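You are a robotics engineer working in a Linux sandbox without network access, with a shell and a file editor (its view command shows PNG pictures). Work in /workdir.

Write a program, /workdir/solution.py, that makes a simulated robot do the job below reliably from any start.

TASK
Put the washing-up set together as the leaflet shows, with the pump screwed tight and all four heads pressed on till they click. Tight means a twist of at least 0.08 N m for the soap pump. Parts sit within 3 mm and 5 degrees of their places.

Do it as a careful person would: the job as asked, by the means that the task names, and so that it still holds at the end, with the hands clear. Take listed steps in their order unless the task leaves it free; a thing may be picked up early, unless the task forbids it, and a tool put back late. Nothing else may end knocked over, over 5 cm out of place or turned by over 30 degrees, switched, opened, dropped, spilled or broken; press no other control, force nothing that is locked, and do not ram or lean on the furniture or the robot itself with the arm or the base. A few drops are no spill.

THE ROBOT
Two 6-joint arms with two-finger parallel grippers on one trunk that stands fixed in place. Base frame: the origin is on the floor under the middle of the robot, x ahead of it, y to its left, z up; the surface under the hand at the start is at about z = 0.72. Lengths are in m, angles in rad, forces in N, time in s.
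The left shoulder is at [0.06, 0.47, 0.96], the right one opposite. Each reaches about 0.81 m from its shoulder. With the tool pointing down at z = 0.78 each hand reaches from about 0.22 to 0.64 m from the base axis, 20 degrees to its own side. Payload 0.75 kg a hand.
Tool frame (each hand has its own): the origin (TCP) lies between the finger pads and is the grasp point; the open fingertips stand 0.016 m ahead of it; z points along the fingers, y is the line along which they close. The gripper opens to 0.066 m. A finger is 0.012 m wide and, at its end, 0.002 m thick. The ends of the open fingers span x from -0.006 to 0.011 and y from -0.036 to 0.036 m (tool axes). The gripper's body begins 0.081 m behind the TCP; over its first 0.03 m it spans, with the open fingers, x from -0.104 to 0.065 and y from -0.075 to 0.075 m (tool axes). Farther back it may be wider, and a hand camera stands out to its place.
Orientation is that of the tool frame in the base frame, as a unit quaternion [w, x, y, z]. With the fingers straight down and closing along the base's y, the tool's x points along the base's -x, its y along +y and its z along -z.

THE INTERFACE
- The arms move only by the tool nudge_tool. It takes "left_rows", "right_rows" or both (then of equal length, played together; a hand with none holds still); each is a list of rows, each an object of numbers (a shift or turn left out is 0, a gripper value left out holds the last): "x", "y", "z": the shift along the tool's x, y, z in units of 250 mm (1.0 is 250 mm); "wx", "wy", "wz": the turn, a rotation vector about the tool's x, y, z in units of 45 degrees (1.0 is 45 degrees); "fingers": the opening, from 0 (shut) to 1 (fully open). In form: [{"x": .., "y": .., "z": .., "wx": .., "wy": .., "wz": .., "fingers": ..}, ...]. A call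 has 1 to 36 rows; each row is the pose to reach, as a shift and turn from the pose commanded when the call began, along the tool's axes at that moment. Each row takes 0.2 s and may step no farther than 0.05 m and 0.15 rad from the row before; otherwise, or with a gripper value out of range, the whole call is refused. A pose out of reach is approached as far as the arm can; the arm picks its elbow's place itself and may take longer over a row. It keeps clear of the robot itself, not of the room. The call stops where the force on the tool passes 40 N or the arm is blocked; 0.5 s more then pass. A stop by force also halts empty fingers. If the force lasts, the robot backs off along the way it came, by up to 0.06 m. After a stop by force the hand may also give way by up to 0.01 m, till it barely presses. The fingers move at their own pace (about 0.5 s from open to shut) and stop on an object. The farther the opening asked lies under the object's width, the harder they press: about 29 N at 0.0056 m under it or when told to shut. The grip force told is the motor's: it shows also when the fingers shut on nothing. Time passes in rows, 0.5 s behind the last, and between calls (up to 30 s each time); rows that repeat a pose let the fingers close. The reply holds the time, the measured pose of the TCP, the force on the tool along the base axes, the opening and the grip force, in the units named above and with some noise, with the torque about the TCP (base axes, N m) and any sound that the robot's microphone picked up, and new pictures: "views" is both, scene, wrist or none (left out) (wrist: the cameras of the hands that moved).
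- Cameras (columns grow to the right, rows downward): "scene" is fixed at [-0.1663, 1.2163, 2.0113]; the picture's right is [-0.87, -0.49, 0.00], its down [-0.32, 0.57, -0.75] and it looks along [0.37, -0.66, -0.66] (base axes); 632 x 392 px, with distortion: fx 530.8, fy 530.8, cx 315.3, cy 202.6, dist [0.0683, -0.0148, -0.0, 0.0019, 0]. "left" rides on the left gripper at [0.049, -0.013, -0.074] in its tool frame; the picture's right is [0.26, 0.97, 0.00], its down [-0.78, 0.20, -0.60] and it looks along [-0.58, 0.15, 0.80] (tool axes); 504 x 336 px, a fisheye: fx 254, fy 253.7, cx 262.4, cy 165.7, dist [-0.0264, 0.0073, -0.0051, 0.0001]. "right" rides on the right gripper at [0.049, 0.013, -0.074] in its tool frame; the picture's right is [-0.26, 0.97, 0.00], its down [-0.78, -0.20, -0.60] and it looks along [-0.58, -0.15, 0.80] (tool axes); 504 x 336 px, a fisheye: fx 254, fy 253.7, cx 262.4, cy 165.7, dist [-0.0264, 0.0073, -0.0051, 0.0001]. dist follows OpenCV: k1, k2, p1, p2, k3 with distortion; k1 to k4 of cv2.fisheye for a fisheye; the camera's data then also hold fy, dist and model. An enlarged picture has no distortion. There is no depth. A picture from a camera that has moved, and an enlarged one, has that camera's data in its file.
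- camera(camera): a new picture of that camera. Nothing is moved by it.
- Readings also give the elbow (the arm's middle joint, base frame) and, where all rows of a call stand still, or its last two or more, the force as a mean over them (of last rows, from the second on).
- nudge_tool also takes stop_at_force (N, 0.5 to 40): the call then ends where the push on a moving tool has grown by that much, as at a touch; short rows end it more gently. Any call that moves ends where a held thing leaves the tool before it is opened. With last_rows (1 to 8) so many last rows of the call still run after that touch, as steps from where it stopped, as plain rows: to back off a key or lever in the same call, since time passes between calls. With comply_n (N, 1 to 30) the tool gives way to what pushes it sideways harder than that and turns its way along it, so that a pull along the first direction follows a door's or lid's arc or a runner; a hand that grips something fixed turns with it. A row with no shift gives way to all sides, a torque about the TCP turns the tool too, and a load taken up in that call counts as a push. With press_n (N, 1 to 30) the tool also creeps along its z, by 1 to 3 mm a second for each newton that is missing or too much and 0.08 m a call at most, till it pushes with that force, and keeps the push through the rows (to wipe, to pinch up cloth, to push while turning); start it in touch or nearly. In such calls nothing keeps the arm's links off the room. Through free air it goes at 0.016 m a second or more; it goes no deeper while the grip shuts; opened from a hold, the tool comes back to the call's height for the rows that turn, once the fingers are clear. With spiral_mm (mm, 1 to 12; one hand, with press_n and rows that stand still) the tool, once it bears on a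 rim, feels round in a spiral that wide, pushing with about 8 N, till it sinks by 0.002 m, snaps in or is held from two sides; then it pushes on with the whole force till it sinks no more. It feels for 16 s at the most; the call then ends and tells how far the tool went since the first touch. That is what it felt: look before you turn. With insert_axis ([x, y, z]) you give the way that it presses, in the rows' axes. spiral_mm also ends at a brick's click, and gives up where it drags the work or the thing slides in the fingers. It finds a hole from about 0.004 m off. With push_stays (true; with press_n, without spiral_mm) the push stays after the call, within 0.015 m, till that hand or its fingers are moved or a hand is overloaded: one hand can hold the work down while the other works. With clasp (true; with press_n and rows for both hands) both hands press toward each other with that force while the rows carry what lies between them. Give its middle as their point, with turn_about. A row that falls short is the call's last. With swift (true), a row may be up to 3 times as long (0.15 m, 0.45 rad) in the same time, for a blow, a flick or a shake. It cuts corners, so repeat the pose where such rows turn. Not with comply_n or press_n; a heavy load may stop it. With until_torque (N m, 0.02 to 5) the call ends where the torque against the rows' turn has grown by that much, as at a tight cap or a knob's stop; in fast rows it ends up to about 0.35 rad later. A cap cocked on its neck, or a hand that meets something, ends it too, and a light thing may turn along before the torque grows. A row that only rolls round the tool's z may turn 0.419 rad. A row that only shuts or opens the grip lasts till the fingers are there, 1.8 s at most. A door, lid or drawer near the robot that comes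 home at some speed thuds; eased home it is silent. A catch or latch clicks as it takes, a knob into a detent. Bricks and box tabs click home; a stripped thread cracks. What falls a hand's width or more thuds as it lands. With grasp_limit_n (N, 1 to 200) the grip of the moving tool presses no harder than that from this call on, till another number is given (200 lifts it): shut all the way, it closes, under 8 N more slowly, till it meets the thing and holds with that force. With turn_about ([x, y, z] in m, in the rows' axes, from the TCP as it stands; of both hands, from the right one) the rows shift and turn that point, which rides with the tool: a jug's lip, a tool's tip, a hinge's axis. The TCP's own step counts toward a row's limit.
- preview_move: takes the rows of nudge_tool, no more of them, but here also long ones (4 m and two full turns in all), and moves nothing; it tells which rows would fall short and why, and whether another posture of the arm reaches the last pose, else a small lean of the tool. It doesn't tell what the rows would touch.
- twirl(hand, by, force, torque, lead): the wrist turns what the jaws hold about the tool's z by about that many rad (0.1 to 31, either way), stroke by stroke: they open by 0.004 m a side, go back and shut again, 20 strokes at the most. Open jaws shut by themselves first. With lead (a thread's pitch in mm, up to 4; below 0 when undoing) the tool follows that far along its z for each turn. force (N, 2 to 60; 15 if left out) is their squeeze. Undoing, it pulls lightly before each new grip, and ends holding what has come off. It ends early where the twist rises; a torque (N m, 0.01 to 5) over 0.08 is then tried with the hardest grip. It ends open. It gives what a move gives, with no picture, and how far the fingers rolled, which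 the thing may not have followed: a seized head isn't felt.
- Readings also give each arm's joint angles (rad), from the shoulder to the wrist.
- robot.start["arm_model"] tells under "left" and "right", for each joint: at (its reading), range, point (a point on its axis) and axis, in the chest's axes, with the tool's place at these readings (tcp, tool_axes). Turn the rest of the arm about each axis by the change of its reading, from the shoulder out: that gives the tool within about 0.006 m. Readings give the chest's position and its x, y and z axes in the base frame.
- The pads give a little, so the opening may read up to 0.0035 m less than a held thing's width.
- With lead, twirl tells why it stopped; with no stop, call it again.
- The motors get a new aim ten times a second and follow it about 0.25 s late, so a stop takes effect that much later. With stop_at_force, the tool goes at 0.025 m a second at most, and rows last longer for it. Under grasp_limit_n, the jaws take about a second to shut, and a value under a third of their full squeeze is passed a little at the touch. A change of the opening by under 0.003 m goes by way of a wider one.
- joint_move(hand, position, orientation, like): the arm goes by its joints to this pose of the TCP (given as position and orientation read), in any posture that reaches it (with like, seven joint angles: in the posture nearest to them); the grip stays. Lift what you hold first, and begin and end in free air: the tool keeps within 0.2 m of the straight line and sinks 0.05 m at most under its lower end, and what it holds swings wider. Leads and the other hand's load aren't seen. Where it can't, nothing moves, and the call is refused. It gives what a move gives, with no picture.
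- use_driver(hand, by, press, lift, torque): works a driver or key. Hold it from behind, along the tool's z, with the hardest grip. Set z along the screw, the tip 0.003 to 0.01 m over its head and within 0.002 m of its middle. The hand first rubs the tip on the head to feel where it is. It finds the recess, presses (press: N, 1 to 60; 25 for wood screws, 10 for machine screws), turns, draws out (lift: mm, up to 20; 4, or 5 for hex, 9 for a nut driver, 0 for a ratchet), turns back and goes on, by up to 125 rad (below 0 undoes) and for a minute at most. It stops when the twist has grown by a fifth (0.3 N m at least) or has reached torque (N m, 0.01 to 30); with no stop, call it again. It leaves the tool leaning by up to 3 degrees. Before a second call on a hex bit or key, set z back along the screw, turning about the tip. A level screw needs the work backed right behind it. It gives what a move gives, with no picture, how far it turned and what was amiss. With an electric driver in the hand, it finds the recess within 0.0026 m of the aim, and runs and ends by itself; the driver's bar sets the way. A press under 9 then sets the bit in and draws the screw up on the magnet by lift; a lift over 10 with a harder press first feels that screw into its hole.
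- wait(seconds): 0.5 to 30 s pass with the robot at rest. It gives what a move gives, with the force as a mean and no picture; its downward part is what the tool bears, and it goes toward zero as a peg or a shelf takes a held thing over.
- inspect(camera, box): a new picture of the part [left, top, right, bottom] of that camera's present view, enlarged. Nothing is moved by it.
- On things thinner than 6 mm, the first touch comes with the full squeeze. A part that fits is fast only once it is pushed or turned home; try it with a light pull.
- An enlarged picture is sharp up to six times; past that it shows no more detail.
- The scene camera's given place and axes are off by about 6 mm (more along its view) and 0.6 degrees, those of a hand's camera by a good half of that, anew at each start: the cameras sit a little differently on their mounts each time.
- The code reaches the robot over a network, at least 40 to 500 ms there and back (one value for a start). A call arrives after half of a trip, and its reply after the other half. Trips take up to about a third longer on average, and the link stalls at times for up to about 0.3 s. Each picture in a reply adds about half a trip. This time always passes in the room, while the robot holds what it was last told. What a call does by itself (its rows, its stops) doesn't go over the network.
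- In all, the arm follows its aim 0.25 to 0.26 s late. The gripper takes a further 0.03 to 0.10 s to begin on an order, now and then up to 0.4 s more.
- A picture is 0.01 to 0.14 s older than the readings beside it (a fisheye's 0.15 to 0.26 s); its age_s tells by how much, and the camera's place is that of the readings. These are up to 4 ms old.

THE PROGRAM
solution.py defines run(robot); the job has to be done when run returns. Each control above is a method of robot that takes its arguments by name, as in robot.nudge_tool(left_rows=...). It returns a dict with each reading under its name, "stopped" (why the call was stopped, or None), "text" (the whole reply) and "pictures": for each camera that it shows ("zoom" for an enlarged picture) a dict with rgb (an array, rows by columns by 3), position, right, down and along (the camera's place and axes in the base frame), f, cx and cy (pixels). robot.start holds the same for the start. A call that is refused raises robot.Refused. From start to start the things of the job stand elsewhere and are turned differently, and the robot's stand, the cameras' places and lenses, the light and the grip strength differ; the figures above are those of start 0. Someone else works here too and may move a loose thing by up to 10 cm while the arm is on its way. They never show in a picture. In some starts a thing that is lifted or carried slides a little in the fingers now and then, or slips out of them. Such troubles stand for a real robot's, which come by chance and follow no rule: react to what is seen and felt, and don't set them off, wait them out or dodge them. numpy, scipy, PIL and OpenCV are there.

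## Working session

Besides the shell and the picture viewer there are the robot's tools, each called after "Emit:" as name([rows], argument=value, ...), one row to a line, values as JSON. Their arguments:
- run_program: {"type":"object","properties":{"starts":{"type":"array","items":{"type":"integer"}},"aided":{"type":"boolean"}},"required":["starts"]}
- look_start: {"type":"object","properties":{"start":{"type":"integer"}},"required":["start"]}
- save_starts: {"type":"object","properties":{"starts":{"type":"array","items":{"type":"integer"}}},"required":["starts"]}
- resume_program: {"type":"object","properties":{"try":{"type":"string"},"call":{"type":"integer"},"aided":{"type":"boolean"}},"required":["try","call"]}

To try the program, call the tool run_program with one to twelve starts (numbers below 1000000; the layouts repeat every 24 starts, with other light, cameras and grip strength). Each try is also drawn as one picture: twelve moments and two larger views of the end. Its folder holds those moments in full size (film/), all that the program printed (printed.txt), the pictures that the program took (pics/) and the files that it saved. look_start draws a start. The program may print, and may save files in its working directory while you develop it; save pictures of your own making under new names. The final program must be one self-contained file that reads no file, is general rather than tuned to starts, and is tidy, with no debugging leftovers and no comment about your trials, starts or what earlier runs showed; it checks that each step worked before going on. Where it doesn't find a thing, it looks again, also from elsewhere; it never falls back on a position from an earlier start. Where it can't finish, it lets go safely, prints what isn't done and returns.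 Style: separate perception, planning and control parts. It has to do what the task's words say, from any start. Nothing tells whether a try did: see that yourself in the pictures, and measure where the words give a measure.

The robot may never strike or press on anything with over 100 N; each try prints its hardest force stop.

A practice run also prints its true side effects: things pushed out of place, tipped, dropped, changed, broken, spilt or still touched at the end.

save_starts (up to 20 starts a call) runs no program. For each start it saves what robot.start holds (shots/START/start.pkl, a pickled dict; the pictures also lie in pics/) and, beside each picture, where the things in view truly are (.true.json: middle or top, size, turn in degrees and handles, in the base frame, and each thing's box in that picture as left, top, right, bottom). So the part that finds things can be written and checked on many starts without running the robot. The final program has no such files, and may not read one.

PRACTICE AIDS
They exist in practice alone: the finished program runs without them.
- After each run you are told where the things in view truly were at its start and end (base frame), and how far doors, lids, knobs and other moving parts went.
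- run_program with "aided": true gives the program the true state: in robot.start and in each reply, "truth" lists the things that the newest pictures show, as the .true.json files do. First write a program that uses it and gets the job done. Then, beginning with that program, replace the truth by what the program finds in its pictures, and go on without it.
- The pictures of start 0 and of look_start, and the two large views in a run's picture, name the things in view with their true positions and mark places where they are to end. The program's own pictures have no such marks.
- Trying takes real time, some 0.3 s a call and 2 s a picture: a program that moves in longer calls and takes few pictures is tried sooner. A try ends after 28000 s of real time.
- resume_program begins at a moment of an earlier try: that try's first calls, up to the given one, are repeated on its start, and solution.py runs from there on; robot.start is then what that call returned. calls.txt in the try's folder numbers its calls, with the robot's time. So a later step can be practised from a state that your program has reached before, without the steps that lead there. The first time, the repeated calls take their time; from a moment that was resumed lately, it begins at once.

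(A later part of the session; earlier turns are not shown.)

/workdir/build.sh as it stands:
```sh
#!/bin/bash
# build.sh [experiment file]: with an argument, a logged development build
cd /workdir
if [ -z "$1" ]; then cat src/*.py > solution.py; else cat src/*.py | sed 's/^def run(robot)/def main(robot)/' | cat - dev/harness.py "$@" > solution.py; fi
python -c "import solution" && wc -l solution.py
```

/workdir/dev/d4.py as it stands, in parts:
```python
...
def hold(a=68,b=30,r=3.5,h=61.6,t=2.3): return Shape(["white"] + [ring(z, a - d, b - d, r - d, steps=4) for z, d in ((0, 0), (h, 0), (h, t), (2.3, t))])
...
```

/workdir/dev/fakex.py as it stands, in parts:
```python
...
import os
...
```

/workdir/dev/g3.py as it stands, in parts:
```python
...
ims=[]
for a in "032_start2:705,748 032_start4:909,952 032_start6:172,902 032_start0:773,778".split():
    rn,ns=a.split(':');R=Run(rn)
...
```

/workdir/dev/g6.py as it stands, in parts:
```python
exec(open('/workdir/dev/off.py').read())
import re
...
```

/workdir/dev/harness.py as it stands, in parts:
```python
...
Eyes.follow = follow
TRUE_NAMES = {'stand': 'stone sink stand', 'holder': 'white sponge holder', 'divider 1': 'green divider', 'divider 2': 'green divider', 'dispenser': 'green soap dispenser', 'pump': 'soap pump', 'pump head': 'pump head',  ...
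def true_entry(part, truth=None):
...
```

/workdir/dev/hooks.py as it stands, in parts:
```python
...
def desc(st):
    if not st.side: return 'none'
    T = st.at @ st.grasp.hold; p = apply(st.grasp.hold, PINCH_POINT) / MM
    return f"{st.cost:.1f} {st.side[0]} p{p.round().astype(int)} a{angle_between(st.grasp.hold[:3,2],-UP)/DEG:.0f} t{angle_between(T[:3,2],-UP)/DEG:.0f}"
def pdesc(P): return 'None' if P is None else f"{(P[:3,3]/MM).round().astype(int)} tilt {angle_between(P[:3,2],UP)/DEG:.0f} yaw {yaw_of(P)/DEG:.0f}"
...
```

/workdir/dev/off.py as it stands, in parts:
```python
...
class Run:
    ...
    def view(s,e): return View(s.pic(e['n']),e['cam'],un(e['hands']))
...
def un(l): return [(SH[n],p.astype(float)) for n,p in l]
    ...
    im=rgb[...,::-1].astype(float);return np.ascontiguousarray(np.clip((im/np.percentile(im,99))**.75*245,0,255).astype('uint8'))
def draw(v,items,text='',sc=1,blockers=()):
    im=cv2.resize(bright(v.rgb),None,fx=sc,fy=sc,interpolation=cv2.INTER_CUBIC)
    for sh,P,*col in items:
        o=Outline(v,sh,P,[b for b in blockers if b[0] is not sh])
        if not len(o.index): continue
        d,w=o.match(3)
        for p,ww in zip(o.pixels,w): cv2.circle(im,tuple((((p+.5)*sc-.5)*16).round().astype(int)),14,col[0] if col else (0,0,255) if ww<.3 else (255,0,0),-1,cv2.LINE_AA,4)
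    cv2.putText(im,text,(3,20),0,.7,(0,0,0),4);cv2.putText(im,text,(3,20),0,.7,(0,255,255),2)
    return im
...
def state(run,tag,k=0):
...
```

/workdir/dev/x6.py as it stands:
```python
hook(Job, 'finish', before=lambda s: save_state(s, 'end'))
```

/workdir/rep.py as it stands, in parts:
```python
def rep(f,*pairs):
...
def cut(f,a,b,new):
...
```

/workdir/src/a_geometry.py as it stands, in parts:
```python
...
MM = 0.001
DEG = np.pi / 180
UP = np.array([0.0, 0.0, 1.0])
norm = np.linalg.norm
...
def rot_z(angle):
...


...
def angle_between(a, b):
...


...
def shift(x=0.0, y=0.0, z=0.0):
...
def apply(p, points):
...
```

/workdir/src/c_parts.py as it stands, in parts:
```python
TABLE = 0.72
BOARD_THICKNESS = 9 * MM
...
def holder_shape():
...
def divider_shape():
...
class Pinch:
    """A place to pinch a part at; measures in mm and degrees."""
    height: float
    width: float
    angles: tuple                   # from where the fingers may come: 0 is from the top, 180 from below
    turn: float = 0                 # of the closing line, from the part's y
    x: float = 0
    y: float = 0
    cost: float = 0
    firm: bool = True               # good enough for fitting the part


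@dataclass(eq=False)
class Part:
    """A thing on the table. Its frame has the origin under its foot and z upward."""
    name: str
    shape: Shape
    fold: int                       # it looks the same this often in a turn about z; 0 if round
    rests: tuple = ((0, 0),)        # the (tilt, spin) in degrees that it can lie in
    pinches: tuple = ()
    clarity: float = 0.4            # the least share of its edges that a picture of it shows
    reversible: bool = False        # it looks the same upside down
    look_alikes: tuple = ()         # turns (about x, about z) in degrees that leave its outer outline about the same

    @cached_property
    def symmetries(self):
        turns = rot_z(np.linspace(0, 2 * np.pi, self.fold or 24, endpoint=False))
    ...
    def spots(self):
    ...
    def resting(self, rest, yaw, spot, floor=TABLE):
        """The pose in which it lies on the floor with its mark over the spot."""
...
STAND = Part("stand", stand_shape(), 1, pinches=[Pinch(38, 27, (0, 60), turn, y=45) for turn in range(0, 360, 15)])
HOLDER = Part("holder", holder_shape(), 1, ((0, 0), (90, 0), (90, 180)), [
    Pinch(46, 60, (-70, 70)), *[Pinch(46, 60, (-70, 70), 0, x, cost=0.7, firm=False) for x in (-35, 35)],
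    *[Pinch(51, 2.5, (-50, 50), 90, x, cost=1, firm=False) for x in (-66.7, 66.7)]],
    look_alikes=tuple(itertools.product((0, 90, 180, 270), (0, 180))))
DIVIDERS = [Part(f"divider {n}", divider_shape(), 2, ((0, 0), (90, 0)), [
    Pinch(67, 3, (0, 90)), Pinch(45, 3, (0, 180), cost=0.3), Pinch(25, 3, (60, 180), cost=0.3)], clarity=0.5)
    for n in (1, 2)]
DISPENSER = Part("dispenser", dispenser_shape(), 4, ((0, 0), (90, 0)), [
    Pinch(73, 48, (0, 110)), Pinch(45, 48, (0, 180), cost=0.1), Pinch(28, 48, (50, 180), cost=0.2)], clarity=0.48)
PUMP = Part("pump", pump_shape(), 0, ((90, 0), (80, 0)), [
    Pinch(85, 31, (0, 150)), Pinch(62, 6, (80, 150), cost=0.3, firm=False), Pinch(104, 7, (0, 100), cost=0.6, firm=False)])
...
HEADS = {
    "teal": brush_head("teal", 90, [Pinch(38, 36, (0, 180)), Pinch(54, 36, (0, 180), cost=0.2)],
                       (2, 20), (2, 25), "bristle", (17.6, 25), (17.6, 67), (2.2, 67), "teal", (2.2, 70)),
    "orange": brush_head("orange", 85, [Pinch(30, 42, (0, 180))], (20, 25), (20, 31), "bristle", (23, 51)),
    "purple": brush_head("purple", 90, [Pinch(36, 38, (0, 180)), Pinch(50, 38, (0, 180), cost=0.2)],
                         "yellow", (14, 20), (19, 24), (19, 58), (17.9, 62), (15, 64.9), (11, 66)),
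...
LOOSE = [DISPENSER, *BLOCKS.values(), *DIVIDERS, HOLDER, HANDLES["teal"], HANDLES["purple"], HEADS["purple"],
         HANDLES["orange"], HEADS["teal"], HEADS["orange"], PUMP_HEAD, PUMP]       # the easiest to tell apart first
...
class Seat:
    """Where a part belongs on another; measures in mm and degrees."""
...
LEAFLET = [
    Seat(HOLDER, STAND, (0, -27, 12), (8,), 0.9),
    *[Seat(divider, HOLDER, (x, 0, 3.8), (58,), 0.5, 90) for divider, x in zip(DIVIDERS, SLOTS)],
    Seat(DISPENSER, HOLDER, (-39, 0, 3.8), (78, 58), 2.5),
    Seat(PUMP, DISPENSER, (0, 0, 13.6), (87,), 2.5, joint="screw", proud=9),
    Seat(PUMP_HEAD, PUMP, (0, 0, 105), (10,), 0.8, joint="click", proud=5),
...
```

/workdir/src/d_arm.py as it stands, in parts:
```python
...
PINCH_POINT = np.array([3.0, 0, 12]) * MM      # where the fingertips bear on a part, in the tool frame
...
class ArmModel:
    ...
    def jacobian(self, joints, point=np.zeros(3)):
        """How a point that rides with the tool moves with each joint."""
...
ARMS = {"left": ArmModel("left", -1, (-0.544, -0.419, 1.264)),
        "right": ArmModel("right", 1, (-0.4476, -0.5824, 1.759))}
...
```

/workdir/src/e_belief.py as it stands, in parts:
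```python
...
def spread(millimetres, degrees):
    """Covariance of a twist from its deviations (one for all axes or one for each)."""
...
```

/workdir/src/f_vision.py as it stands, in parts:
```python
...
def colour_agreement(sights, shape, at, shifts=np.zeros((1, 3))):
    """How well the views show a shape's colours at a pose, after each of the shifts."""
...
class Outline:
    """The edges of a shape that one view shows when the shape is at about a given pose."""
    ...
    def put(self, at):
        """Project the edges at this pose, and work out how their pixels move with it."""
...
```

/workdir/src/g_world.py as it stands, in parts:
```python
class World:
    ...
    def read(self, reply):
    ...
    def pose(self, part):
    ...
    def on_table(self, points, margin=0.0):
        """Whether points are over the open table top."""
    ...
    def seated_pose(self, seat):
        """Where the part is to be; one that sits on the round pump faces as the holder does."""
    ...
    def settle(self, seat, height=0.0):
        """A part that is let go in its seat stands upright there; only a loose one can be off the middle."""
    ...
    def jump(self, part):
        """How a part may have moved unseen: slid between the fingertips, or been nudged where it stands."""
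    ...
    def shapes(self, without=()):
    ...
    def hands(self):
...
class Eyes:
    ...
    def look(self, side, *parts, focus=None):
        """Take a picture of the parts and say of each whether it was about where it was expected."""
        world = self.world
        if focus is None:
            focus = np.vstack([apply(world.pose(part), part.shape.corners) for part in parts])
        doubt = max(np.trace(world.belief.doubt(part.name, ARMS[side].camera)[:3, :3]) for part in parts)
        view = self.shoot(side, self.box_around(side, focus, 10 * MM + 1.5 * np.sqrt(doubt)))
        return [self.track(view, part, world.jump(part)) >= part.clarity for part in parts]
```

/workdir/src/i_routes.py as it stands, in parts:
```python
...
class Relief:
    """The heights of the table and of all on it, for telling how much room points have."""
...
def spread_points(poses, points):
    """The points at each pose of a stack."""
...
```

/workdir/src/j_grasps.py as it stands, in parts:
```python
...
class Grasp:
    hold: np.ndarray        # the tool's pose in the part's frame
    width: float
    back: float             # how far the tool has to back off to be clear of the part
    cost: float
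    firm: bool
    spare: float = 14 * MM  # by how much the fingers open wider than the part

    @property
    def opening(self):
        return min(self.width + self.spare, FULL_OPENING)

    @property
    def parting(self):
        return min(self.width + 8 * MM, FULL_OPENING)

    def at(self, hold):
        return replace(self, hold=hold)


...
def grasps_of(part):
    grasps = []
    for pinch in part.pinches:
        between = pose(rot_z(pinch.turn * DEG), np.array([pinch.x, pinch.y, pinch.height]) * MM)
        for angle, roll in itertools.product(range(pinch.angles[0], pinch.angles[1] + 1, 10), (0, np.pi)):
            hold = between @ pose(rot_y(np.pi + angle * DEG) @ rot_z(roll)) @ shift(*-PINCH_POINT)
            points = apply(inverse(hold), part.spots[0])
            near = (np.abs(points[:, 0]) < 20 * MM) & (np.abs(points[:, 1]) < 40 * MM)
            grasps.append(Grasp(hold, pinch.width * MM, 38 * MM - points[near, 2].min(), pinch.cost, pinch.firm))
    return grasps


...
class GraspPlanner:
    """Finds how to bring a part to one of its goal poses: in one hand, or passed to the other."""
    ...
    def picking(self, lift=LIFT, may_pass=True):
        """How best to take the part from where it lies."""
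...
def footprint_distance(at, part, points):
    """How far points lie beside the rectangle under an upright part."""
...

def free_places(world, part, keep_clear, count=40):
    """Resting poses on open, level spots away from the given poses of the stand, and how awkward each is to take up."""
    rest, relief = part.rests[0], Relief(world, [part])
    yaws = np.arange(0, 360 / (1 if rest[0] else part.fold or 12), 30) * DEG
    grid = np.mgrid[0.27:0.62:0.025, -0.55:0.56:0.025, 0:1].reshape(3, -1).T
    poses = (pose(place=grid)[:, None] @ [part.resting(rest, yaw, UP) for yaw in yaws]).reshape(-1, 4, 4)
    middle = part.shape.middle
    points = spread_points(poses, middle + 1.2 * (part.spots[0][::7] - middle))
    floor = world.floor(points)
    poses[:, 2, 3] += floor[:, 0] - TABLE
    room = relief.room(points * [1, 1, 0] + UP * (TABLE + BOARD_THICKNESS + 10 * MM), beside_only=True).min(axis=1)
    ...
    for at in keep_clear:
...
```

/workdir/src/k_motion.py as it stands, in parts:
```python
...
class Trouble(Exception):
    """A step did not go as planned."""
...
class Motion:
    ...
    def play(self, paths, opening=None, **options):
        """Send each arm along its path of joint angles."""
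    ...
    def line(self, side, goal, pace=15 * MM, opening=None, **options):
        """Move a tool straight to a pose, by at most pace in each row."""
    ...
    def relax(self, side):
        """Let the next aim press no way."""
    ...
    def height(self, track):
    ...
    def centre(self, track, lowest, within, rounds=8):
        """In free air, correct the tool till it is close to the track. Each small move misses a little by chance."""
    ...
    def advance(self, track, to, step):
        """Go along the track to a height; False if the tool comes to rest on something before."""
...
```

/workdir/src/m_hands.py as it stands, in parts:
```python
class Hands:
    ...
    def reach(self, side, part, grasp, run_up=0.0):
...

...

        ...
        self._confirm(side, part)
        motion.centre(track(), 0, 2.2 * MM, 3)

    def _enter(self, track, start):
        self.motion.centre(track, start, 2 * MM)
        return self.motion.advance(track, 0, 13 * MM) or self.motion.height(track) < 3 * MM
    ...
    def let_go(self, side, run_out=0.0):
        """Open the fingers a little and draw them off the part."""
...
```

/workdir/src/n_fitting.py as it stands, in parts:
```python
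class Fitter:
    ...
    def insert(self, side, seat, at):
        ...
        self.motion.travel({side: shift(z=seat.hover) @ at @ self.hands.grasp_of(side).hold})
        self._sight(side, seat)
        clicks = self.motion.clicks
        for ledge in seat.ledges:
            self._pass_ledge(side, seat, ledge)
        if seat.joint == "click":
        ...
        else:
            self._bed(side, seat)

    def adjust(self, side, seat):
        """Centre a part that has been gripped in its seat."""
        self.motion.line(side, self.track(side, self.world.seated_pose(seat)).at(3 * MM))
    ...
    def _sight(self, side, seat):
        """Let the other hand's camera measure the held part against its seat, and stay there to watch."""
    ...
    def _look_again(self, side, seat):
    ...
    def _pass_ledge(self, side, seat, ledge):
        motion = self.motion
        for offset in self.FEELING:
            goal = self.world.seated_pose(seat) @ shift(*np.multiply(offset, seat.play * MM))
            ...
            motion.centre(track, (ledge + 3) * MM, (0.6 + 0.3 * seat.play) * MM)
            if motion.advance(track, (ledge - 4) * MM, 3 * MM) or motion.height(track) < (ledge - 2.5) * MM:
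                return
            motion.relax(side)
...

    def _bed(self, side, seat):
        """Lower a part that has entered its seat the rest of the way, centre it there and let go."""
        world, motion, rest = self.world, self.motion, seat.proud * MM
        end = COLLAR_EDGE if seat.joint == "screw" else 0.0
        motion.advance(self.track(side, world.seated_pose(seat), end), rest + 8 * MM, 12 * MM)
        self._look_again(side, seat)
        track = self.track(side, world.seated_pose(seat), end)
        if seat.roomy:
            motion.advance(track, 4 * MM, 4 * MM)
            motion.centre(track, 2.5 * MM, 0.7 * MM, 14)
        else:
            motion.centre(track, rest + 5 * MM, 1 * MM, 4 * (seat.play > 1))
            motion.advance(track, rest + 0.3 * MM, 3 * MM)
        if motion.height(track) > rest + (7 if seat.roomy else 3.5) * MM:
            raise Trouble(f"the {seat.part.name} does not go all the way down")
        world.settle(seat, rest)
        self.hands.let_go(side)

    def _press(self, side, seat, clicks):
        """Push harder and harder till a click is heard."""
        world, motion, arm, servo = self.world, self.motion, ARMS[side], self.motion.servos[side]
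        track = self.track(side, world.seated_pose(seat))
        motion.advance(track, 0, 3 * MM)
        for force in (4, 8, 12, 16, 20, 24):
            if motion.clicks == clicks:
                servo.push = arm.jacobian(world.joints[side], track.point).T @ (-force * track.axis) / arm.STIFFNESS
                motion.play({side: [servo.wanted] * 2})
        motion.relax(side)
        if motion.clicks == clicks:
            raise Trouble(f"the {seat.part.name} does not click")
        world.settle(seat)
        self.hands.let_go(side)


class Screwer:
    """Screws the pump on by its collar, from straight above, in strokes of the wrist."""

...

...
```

```bash
cd /workdir && python - <<'E'
from rep import *
rep('c','''Seat(PUMP, DISPENSER, (0, 0, 13.6), (87,), 2.5, joint="screw", proud=9)''','''Seat(PUMP, DISPENSER, (0, 0, 13.6), (87, 12), 0.8, joint="screw", proud=9)''',
'''    firm: bool = True               # good enough for fitting the part
''','''    firm: bool = True               # good enough for fitting the part
    sink: float = 0                 # how much farther the fingertips then go, to touch what a flat part lies on
''',
'''    *[Pinch(51, 2.5, (-50, 50), 90, x, cost=1, firm=False) for x in (-66.7, 66.7)]],
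''','''    *[Pinch(51, 2.5, (-50, 50), 90, x, cost=1.5, firm=False) for x in (-66.7, 66.7)],
    Pinch(15, 60, (110, 250), cost=1, firm=False)],
''',
'''    Pinch(67, 3, (0, 90)), Pinch(45, 3, (0, 180), cost=0.3), Pinch(25, 3, (60, 180), cost=0.3)], clarity=0.5)
    for n in (1, 2)]''','''    Pinch(67, 3, (0, 90)), Pinch(45, 3, (0, 180), cost=0.3), Pinch(25, 3, (60, 180), cost=0.3),
    Pinch(28, 52.8, (60, 120), 90, y=5.5, cost=1, firm=False, sink=6)], clarity=0.5) for n in (1, 2)]''')
rep('j','''    firm: bool
''','''    firm: bool
    sink: float = 0.0
''','''            grasps.append(Grasp(hold, pinch.width * MM, 38 * MM - points[near, 2].min(), pinch.cost, pinch.firm))''',
'''            grasps.append(Grasp(hold, pinch.width * MM, 38 * MM - points[near, 2].min(), pinch.cost, pinch.firm,
                                pinch.sink * MM))''')
rep('m','''        motion.centre(track(), 0, 2.2 * MM, 3)
''','''        motion.centre(track(), 0, 2.2 * MM, 3)
        if grasp.sink:
            motion.line(side, track().at(-grasp.sink), 3 * MM)
''')
rep('n','''        else:
            self._bed(side, seat)

    def adjust''','''        elif seat.joint == "loose":
            self._bed(side, seat)
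        self._release(side, seat)

    def adjust''','''        self._sight(side, seat)
        self._bed(side, seat)
''','''        self._sight(side, seat)
        self._bed(side, seat)
        self._release(side, seat)
''','''            if motion.advance(track, (ledge - 4) * MM, 3 * MM) or motion.height(track) < (ledge - 2.5) * MM:
''','''            if motion.advance(track, through, 3 * MM) or motion.height(track) < through + 1.5 * MM:
''','''        motion = self.motion
        for offset in self.FEELING:''','''        motion, through = self.motion, max(ledge - 4, seat.proud + 0.3) * MM
        for offset in self.FEELING:''')
cut('n','''    def _bed(self, side, seat):''','''class Screwer:''','''    def _bed(self, side, seat):
        """Lower a loose part that has entered its seat the rest of the way, and centre it there."""
        world, motion = self.world, self.motion
        motion.advance(self.track(side, world.seated_pose(seat)), 8 * MM, 12 * MM)
        self._look_again(side, seat)
        track = self.track(side, world.seated_pose(seat))
        if seat.roomy:
            motion.advance(track, 4 * MM, 4 * MM)
            motion.centre(track, 2.5 * MM, 0.7 * MM, 14)
        else:
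            motion.centre(track, 5 * MM, 1 * MM, 4 * (seat.play > 1))
            motion.advance(track, 0.3 * MM, 3 * MM)
        if motion.height(track) > (7 if seat.roomy else 3.5) * MM:
            raise Trouble(f"the {seat.part.name} does not go all the way down")

    def _press(self, side, seat, clicks):
        """Push harder and harder till a click is heard, and then once more."""
        world, motion, arm, servo = self.world, self.motion, ARMS[side], self.motion.servos[side]
        track = self.track(side, world.seated_pose(seat))
        motion.advance(track, 0, 3 * MM)
        for force in (4, 9, 14, 19, 24):
            clicked = motion.clicks > clicks
            servo.push = arm.jacobian(world.joints[side], track.point).T @ (-force * track.axis) / arm.STIFFNESS
            motion.play({side: [servo.wanted] * 2})
            if clicked:
                break
        motion.relax(side)
        if motion.clicks == clicks:
            raise Trouble(f"the {seat.part.name} does not click")

    def _release(self, side, seat):
        self.world.settle(seat, seat.proud * MM if seat.joint == "screw" else 0.0)
        self.hands.let_go(side)


''')
rep('g','''        return [self.track(view, part, world.jump(part)) >= part.clarity for part in parts]
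''','''        return [self.track(view, part, world.jump(part)) >= part.clarity or self._bristles_show(view, part) for part in parts]

    def _bristles_show(self, view, part):
        """Seen from its bristles a brush has hardly a sharp edge, and is known by its looks alone."""
        at, blockers = self.world.pose(part), self.world.shapes([part])
        outline = Outline(view, part.shape, at, blockers)
        if "bristle" not in part.telling_colours or outline.lengths.sum() > 30 * MM * outline.scale:
            return False
        shifts = np.vstack([np.zeros(3), 25 * MM * rot_z(np.arange(6) * np.pi / 3)[:, 0] @ view.pose[:3, :3].T])
        here, *beside = colour_agreement([(view, blockers)], part.shape, at, shifts)
        return here > max(0.12, *beside)
''')
E
grep -n "class Screwer" -B4 -A4 src/n_fitting.py | head -20; cat > dev/g4.py <<'E'
exec(open('/workdir/dev/off.py').read())
R=Run('032_start6')
for e in R.fits:
    if e['shape']=='orange head' and e['q']==0:
        v=R.view(e);B=un(e['blockers']);p=HEADS['orange']
        for off in ((0,0,0),(.015,0,0),(0,.015,0),(0,-.05,0)):
            shifts = np.vstack([np.zeros(3), 25 * MM * rot_z(np.arange(6) * np.pi / 3)[:, 0] @ v.pose[:3, :3].T])
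            c=colour_agreement([(v,B)],p.shape,shift(*off)@e['guess'],shifts);print(round(c[0],2),round(c[1:].max(),2),end=' | ')
        print()
def desc(st):
    if not st.side: return 'none'
    T = st.at @ st.grasp.hold; p = apply(st.grasp.hold, PINCH_POINT) / MM
    return f"{st.cost:.1f} {st.side[0]} p{p.round().astype(int)} a{angle_between(st.grasp.hold[:3,2],-UP)/DEG:.0f} t{angle_between(T[:3,2],-UP)/DEG:.0f}"
import time
for tag,part,rests in (('divider 1',DIVIDERS[0],[(90,0)]),('holder',HOLDER,[(90,0),(180,0)])):
  seat=[s for s in LEAFLET if s.part is part][0]
  for rest in rests:
    for spot,yaw in (((.33,.3),0),((.33,.3),1),((.33,.3),2),((.52,.02),.5),((.52,.02),2.5),((.33,-.3),4)):
        w=state(R,tag);w.known-=set(LOOSE)-{HOLDER};w.put(part,part.resting(rest,yaw,np.array(spot)),spread(1,1));t=time.time()
        s=GraspPlanner(w,part,w.seated_pose(seat),seat.hover).picking()
        P,c=free_places(w,part,[w.pose(STAND)])
        print(part.name,rest,spot,yaw,desc(s),'|',*[desc(GraspPlanner(w,part,P,.03,False,g,c).picking(may_pass=False))+' |' for g in (grasps_of,makeshift_grasps_of)],round(time.time()-t))
E
python dev/g4.py
```

```text
109-        self.world.settle(seat, seat.proud * MM if seat.joint == "screw" else 0.0)
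110-        self.hands.let_go(side)
111-
112-
113:class Screwer:
114-    """Screws the pump on by its collar, from straight above, in strokes of the wrist."""
115-
116-    GRASP = Grasp(shift(z=COLLAR_EDGE + 21.5 * MM) @ pose(rot_y(np.pi)), 31 * MM, 50 * MM, 0, True)
117-    LEAD = 3 * MM / (2 * np.pi)
0.2 0.18 | 0.18 0.29 | 0.15 0.19 | 0.02 0.14 | 
0.2 0.21 | 0.22 0.23 | 0.14 0.19 | 0.02 0.19 | 
0.19 0.18 | 0.25 0.24 | 0.12 0.21 | 0.02 0.17 | 
0.19 0.19 | 0.2 0.24 | 0.13 0.21 | 0.02 0.13 | 
0.29 0.18 | 0.19 0.27 | 0.13 0.22 | 0.02 0.17 | 
0.25 0.14 | 0.21 0.25 | 0.14 0.25 | 0.02 0.12 | 
0.22 0.18 | 0.26 0.25 | 0.15 0.27 | 0.02 0.12 | 
divider 1 (90, 0) (0.33, 0.3) 0 4.0 l p[ 0  6 28] a90 t0 | 3.9 l p[ 0  6 28] a60 t30 | 4.2 l p[ 0  7 29] a60 t30 | 4
divider 1 (90, 0) (0.33, 0.3) 1 3.9 l p[ 0  6 28] a90 t0 | 3.9 l p[ 0  6 28] a60 t30 | 4.1 l p[ 0  7 29] a60 t30 | 4
divider 1 (90, 0) (0.33, 0.3) 2 4.0 l p[ 0  6 28] a90 t0 | 3.9 l p[ 0  6 28] a60 t30 | 4.2 l p[ 0  7 29] a60 t30 | 4
divider 1 (90, 0) (0.52, 0.02) 0.5 4.7 l p[ 0  5 28] a110 t20 | none | none | 4
divider 1 (90, 0) (0.52, 0.02) 2.5 none | none | none | 4
divider 1 (90, 0) (0.33, -0.3) 4 4.0 r p[ 0  6 28] a90 t0 | none | none | 4
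holder (90, 0) (0.33, 0.3) 0 none | 2.5 l p[67  0 51] a40 t50 | 3.5 l p[67  1 53] a40 t50 | 7
holder (90, 0) (0.33, 0.3) 1 none | 2.5 l p[-67   0  51] a50 t40 | 3.5 l p[-67   2  52] a50 t40 | 7
holder (90, 0) (0.33, 0.3) 2 none | 2.3 l p[67  0 51] a50 t40 | 3.3 l p[67  2 52] a50 t40 | 7
holder (90, 0) (0.52, 0.02) 0.5 none | 2.9 r p[-67   0  51] a50 t40 | 3.9 r p[-67   2  52] a50 t40 | 7
holder (90, 0) (0.52, 0.02) 2.5 none | 3.5 l p[67  0 51] a50 t40 | 4.3 l p[67  1 52] a51 t41 | 7
holder (90, 0) (0.33, -0.3) 4 none | 2.4 r p[-67   0  51] a50 t40 | 3.4 r p[-67   2  52] a50 t40 | 7
holder (180, 0) (0.33, 0.3) 0 2.6 l p[ 0  0 15] a170 t10 | none | none | 7
holder (180, 0) (0.33, 0.3) 1 2.7 l p[ 0  0 15] a170 t10 | none | none | 7
holder (180, 0) (0.33, 0.3) 2 2.6 l p[ 0  0 15] a180 t0 | none | none | 6
holder (180, 0) (0.52, 0.02) 0.5 3.1 r p[ 0  0 15] a140 t40 | none | none | 5
holder (180, 0) (0.52, 0.02) 2.5 2.7 l p[ 0  0 15] a150 t30 | none | none | 7
holder (180, 0) (0.33, -0.3) 4 2.6 r p[ 0  0 15] a170 t10 | none | none | 7
```

```bash
cd /workdir && grep -n "rests" src/*.py | grep -v c_parts; python - <<'E'
from rep import *
cut('g','''        if "bristle" not in part.telling_colours or''',None,'''        return ("bristle" in part.telling_colours and outline.lengths.sum() < 30 * MM * outline.scale
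                and colour_agreement([(view, blockers)], part.shape, at)[0] > 0.1)
''')
rep('c','''divider_shape(), 2, ((0, 0), (90, 0)), [''','''divider_shape(), 2, ((90, 0), (0, 0)), [''','Pinch(28, 52.8, (60, 120)','Pinch(28, 52.8, (50, 130)',
'''# the (tilt, spin) in degrees that it can lie in''','''# the (tilt, spin) in degrees that it can lie in, the best first''')
cut('j','''def free_places(''',None,'''def free_places(world, part, keep_clear):
    """Resting poses on open, level spots away from the given poses of the stand, and how awkward each is to take up."""
    relief, middle = Relief(world, [part]), part.shape.middle
    grid = pose(place=np.mgrid[0.27:0.62:0.025, -0.55:0.56:0.025, 0:1].reshape(3, -1).T)
    places, costs = [], []
    for rest in part.rests:
        yaws = np.arange(0, 360 / (1 if rest[0] % 180 else part.fold or 12), 30) * DEG
        poses = (grid[:, None] @ [part.resting(rest, yaw, UP) for yaw in yaws]).reshape(-1, 4, 4)
        points = spread_points(poses, middle + 1.2 * (part.spots[0][::7] - middle))
        floor = world.floor(points)
        poses[:, 2, 3] += floor[:, 0] - TABLE
        room = relief.room(points * [1, 1, 0] + UP * (TABLE + BOARD_THICKNESS + 10 * MM), beside_only=True).min(axis=1)
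        good = (room >= 12 * MM) & (np.ptp(floor, axis=1) == 0) & world.on_table(points, 0.03).all(axis=1)
        for at in keep_clear:
            good &= footprint_distance(at, STAND, points).min(axis=1) > 0.05
        for arm in ARMS.values():
            distance = norm((points.mean(axis=1) - arm.shoulder)[:, :2], axis=1)
            cost = ((distance - 0.44) / 0.13) ** 4 + 0.3 * np.abs(poses[:, 1, 3]) + 25 * (Relief.RADII[-1] - room)
            some = [k for k in np.argsort(cost) if good[k]][:max(3 * len(yaws), 10)]
            places.append(poses[some])
            costs.append(cost[some] + 1.5 * (rest != part.rests[0]))
    return np.concatenate(places), np.concatenate(costs)
''')
E
sed -i '3,9d' dev/g4.py; python dev/g4.py; cat src/h_finding.py | sed -n 1,167p
```

```text
src/h_finding.py:48:        heights = {round(apply(part.resting(rest, 0, UP), part.mark)[2] / 0.015) * 0.015 for rest in part.rests}
src/h_finding.py:91:        for rarity, rest in enumerate(part.rests):
src/j_grasps.py:232:    rest, relief = part.rests[0], Relief(world, [part])
divider 1 (90, 0) (0.33, 0.3) 0 4.0 l p[ 0  6 28] a90 t0 | 3.0 l p[ 0  6 28] a90 t0 | 3.2 l p[ 0  8 28] a90 t0 | 7
divider 1 (90, 0) (0.33, 0.3) 1 3.9 l p[ 0  6 28] a90 t0 | 2.9 l p[ 0  6 28] a90 t0 | 3.2 l p[ 0  8 28] a90 t0 | 7
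divider 1 (90, 0) (0.33, 0.3) 2 4.0 l p[ 0  6 28] a90 t0 | 3.0 l p[ 0  6 28] a90 t0 | 3.2 l p[ 0  8 28] a90 t0 | 7
divider 1 (90, 0) (0.52, 0.02) 0.5 4.7 l p[ 0  5 28] a110 t20 | 4.5 l p[ 0  5 28] a110 t20 | 4.3 l p[ 0  7 27] a110 t20 | 6
divider 1 (90, 0) (0.52, 0.02) 2.5 none | none | 5.1 r p[ 0  7 27] a120 t30 | 6
divider 1 (90, 0) (0.33, -0.3) 4 4.0 r p[ 0  6 28] a90 t0 | 3.4 r p[ 0  6 28] a90 t0 | 3.4 r p[ 0  8 28] a90 t0 | 7
holder (90, 0) (0.33, 0.3) 0 none | 2.5 l p[67  0 51] a40 t50 | 3.5 l p[67  1 53] a40 t50 | 9
holder (90, 0) (0.33, 0.3) 1 none | 2.5 l p[-67   0  51] a50 t40 | 3.5 l p[-67   2  52] a50 t40 | 8
holder (90, 0) (0.33, 0.3) 2 none | 2.3 l p[67  0 51] a50 t40 | 3.3 l p[67  2 52] a50 t40 | 9
holder (90, 0) (0.52, 0.02) 0.5 none | 2.9 r p[-67   0  51] a50 t40 | 3.9 r p[-67   2  52] a50 t40 | 8
holder (90, 0) (0.52, 0.02) 2.5 none | 3.5 l p[67  0 51] a50 t40 | 4.3 l p[67  1 52] a51 t41 | 8
holder (90, 0) (0.33, -0.3) 4 none | 2.4 r p[-67   0  51] a50 t40 | 3.4 r p[-67   2  52] a50 t40 | 8
holder (180, 0) (0.33, 0.3) 0 2.6 l p[ 0  0 15] a170 t10 | none | none | 7
holder (180, 0) (0.33, 0.3) 1 2.7 l p[ 0  0 15] a170 t10 | none | none | 8
holder (180, 0) (0.33, 0.3) 2 2.6 l p[ 0  0 15] a180 t0 | none | none | 8
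holder (180, 0) (0.52, 0.02) 0.5 3.1 r p[ 0  0 15] a140 t40 | none | none | 9
holder (180, 0) (0.52, 0.02) 2.5 2.7 l p[ 0  0 15] a150 t30 | none | none | 9
holder (180, 0) (0.33, -0.3) 4 2.6 r p[ 0  0 15] a170 t10 | none | none | 8


def in_the_way(eye, target, radius, shapes):
    """Those shapes that may hide something within the radius of the target."""
    near = []
    for shape, at in shapes:
        middle = apply(at, shape.middle) - eye
        along = np.clip(middle @ unit(target - eye), 0, norm(target - eye))
        if norm(middle - along * unit(target - eye)) < radius + shape.radius:
            near.append((shape, at))
    return near


class Finder:
    """Searches views for a part whose place is unknown: first by colour, then by shape."""

    CELL = 6 * MM
    SURE, LIKELY, POSSIBLE = 0.55, 0.42, 0.28
    BY_CHANCE = 0.35                    # the share of its edges that a wrong pose finds
    FLAT = spread((3, 3, 1), (0.4, 0.4, 6))
    LEANING = spread(3, 6)
    UNCALIBRATED = spread((8, 8, 4), (1, 1, 2))

    def __init__(self, world, views):
        self.world, self.views = world, views

    def find(self, part, near=None, reach=0.15, most_views=4):
        """The best pose for the part and its score; the pose that it was last seen in takes part."""
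        others, best = self.world.shapes([part, *self.world.riders(part)]), (None, 0.0)
        if part in self.world.known:
            sights = self._sights(part, self.world.middle(part), others)[:most_views]
            best = max(best, *self._fits(part, self.world.pose(part), sights), key=lambda found: found[1])
        for spot in self._spots(part, near, reach):
            sights = self._sights(part, spot, others)[:most_views]
            for guess in self._guesses(part, spot, sights) if sights else ():
                best = max(best, *self._fits(part, guess, sights), key=lambda found: found[1])
            if best[1] > self.SURE:
                break
        if part.look_alikes and best[1] > self.POSSIBLE / 2:
            sights = self._sights(part, apply(best[0], part.mark), others)[:most_views]
            best = max(self._fits(part, self._best_look_alike(part, best[0], sights), sights), key=lambda found: found[1])
        self._free_memory()
        return best

    def _spots(self, part, near, reach, count=5):
        """Places at which the views agree on the part's colours, the best first."""
        world, grid = self.world, self._grid(self.CELL)
        heights = {round(apply(part.resting(rest, 0, UP), part.mark)[2] / 0.015) * 0.015 for rest in part.rests}
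        grids = np.stack([grid + UP * (height + 4 * MM) for height in heights])
        covers = world.shapes([part, *world.riders(part), STAND, BEECH, WALNUT])
        size = part.mark_size
        votes, voters = np.zeros((2,) + grids.shape[:-1], np.float32)
        for view in self.views:
            sigma = np.clip(view.pixels_on_table(0.65 * size) / 3, 1, 12)
            mask = view.uncovered(view.hands) * (0.25 + 0.75 * view.uncovered(covers))
            likeness = np.max([view.likeness(colour) for colour in part.telling_colours], axis=0)
            share, weight = blur(likeness * mask, sigma), blur(mask, sigma)
            found = sample(np.dstack([np.sqrt(share * weight), weight]), view.project(grids)[0], 3)
            votes, voters = votes + found[..., 0], voters + found[..., 1]
        evidence = votes / (voters + 0.5) * world.on_table(grid)
        if STAND in world.known and part is not STAND:
            evidence[:, np.all(np.abs(apply(inverse(world.pose(STAND)), grid)[..., :2]) < (0.103, 0.073), axis=-1)] *= 0.5
        for other in world.known & set(LOOSE) - {part, *world.riders(part), *world.held.values()}:
            evidence *= norm((grid - apply(world.pose(other), other.mark))[..., :2], axis=-1) > 0.55 * other.shape.radius
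        if near is not None:
            evidence *= norm((grid - near)[..., :2], axis=-1) < reach
        for _ in range(count):
            best = np.unravel_index(evidence.argmax(), evidence.shape)
            if evidence[best] > 0.12:
                yield grids[best]
            evidence *= norm((grid - grids[best])[..., :2], axis=-1) > 1.5 * size + 12 * MM

    def _sights(self, part, spot, others):
        """The views that show a spot, the best first, each with what may be in its way."""
        probes = spot + 0.7 * part.shape.radius * np.vstack([np.zeros(3), rot_z(np.arange(8) * np.pi / 4)[:, 0]])
        rated = []
        for view in self.views:
            if view.frames(probes).any():
                blockers = in_the_way(view.eye, spot, 1.5 * part.shape.radius, others)
                share = view.shows(probes, blockers).mean()
                if share > 0.3:
                    rated.append((share - norm(view.eye - spot), view, blockers))
        return [(view, blockers) for _, view, blockers in sorted(rated, key=lambda item: -item[0])]

    def _guesses(self, part, spot, sights, count=3):
        """The resting poses about a spot that suit the views best."""
        step = 1.2 * MM + 0.035 * part.shape.radius
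        span = int(max(5, 1.4 * part.mark_size / step))
        twists = np.mgrid[-span:span + 1, -span:span + 1].reshape(2, -1).T * step @ np.eye(2, 6)
        floor, rated = (self.world.floor if part in LOOSE else lambda _: TABLE), []
        for rarity, rest in enumerate(part.rests):
            fold = part.fold if rest[0] in (0, 180) else 1
            turns = int(np.clip(np.ceil(part.shape.radius * 5 / step), 24, 36)) // fold if fold else 1
            for yaw in np.arange(turns) * 2 * np.pi / turns / max(fold, 1):
                at = part.resting(rest, yaw, spot, floor(spot))
                score = 0.6 * colour_agreement(sights[:3], part.shape, at, twists[:, :3])
                for view, blockers in sights[:3]:
                    outline = Outline(view, part.shape, at, blockers, 150)
                    if len(outline.index) > 5:
                        width = min((3, 6, 12), key=lambda w: abs(np.log(w / (step * outline.scale))))
                        score += outline.score(twists, width, 50) / len(sights[:3])
                rated.append((score.max() - 0.02 * rarity, moved(at, twists[score.argmax()])))
        rated.sort(key=lambda item: -item[0])
        chosen = []
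        for score, at in rated:
            if score > 0.8 * rated[0][0] and all(norm(twist_between(at, other)[3:]) > 25 * DEG for other in chosen):
                chosen.append(at)
        return [shift(z=floor(apply(at, part.mark)) - floor(spot)) @ at for at in chosen[:count]]

    def _match(self, part, guess, covariance, sights):
        blockers = list({id(shape): (shape, at) for _, near in sights for shape, at in near}.values())
        blockers += [(rider.shape, guess @ inverse(self.world.pose(part)) @ self.world.pose(rider))
                     for rider in self.world.riders(part)]
        about = carry_twist(apply(guess, part.mark), guess[:3, 3])
        return Matcher([view for view, _ in sights], part.shape, guess, about @ covariance @ about.T, blockers).fit()

    def _fits(self, part, guess, sights):
        """The guess fitted to the views, lying flat and free to lean, with scores; freedom flatters a short outline."""
        for covariance in (self.FLAT, self.LEANING) if part in LOOSE else (self.UNCALIBRATED,):
            fit = self._match(part, guess, covariance, sights)
            flattery = np.interp(fit.length / part.shape.radius, (1, 4), (0.3, 0.1)) * (covariance is self.LEANING)
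            colours = 0.3 + 0.7 * np.sqrt(colour_agreement(sights, part.shape, fit.pose)[0])
            yield fit.pose, (1 - flattery) * fit.quality * colours * self._plausibility(part, fit.pose)

    def _best_look_alike(self, part, at, sights):
        """Of the poses with the same outer outline, the one that accounts for the most edges."""
        turns = (shift(*part.shape.middle) @ pose(rot_x(x * DEG) @ rot_z(z * DEG)) @ shift(*-part.shape.middle)
                 for x, z in part.look_alikes)
        fits = (self._match(part, at @ turn, self.LEANING, sights) for turn in turns)
        return max(fits, key=lambda fit: (fit.quality - self.BY_CHANCE) * fit.length).pose

    def _plausibility(self, part, at):
        """A loose part lies on the table, neither floats nor sinks in, and does not share its place with another."""
        world, middle = self.world, apply(at, part.shape.middle)
        if part not in LOOSE or any(norm(apply(world.seated_pose(seat), part.shape.middle) - middle) < 15 * MM
                                    for seat in LEAFLET if seat.part is part and seat.on in world.riders(STAND)):
            return 1.0
        alone = all(norm(world.middle(other) - middle) > 15 * MM for other in world.known & set(LOOSE) - {part})
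        return alone * world.on_table(middle, 0.2 * part.shape.radius) / (1 + (world.gap(part, at) / 0.02) ** 2)

    def find_board(self, board):
        """The boards lie square to the table and are redder than it."""
        grid = self._grid(self.CELL / 2) + UP * (TABLE + BOARD_THICKNESS)
        total = sum(sample(np.dstack([view.looks[..., 1].clip(-0.1, 0.05), np.ones_like(view.looks[..., 1])])
                           * view.uncovered(view.hands + self.world.shapes())[..., None], view.project(grid)[0], 3)
                    for view in self.views)
        size = np.ptp(board.shape.corners, axis=0)[1::-1]
        inner, edge, outer = (cv2.boxFilter(total, -1, tuple(((size + more) / self.CELL).astype(int) * 2 + 1),
                                            normalize=False) for more in (-0.03, 0, 0.03))
        inside, outside = (band[..., 0] / (band[..., 1] + 1) for band in (edge - inner, outer - edge))
        contrast = (inside - outside) * self.world.on_table(grid, 0.03) * ((edge - inner)[..., 1] > 1500)
        best = None, 0.0
        for _ in range(3):
            spot = grid[np.unravel_index(contrast.argmax(), contrast.shape)]
            contrast *= norm(grid - spot, axis=-1) > 0.1
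            sights = self._sights(board, spot, [])[:5]
            best = max(best, *self._fits(board, shift(*spot[:2], TABLE), sights), key=lambda found: found[1])
            self._free_memory()
        return best

    def _free_memory(self):
        for view in self.views:
            view.free_memory()

    @staticmethod
    def _grid(cell):
        return np.moveaxis(np.mgrid[0.15:0.95:cell, -0.7:0.7:cell, 0:1][..., 0], 0, -1)
```

```bash
cd /workdir && python - <<'E'
from rep import *
rep('c','''holder_shape(), 1, ((0, 0), (90, 0), (90, 180)), [''','''holder_shape(), 1, ((0, 0), (90, 0), (90, 180), (180, 0)), [''')
E
export LAY=13; ./build.sh dev/hooks.py dev/fakex.py dev/x6.py && timeout 550 python dev/fake.py $LAY 2>&1 | tail -8 | cut -c1-200; ./build.sh dev/hooks.py dev/x6.py
```

```text
2902 solution.py
The holder sits 3.1 mm and 0.4 degrees from its place.
The teal handle sits 5.2 mm and 0.0 degrees from its place.
The washing-up set is put together.
calls 1267 real 111 in calls 0 cpu 145
2889 solution.py
```

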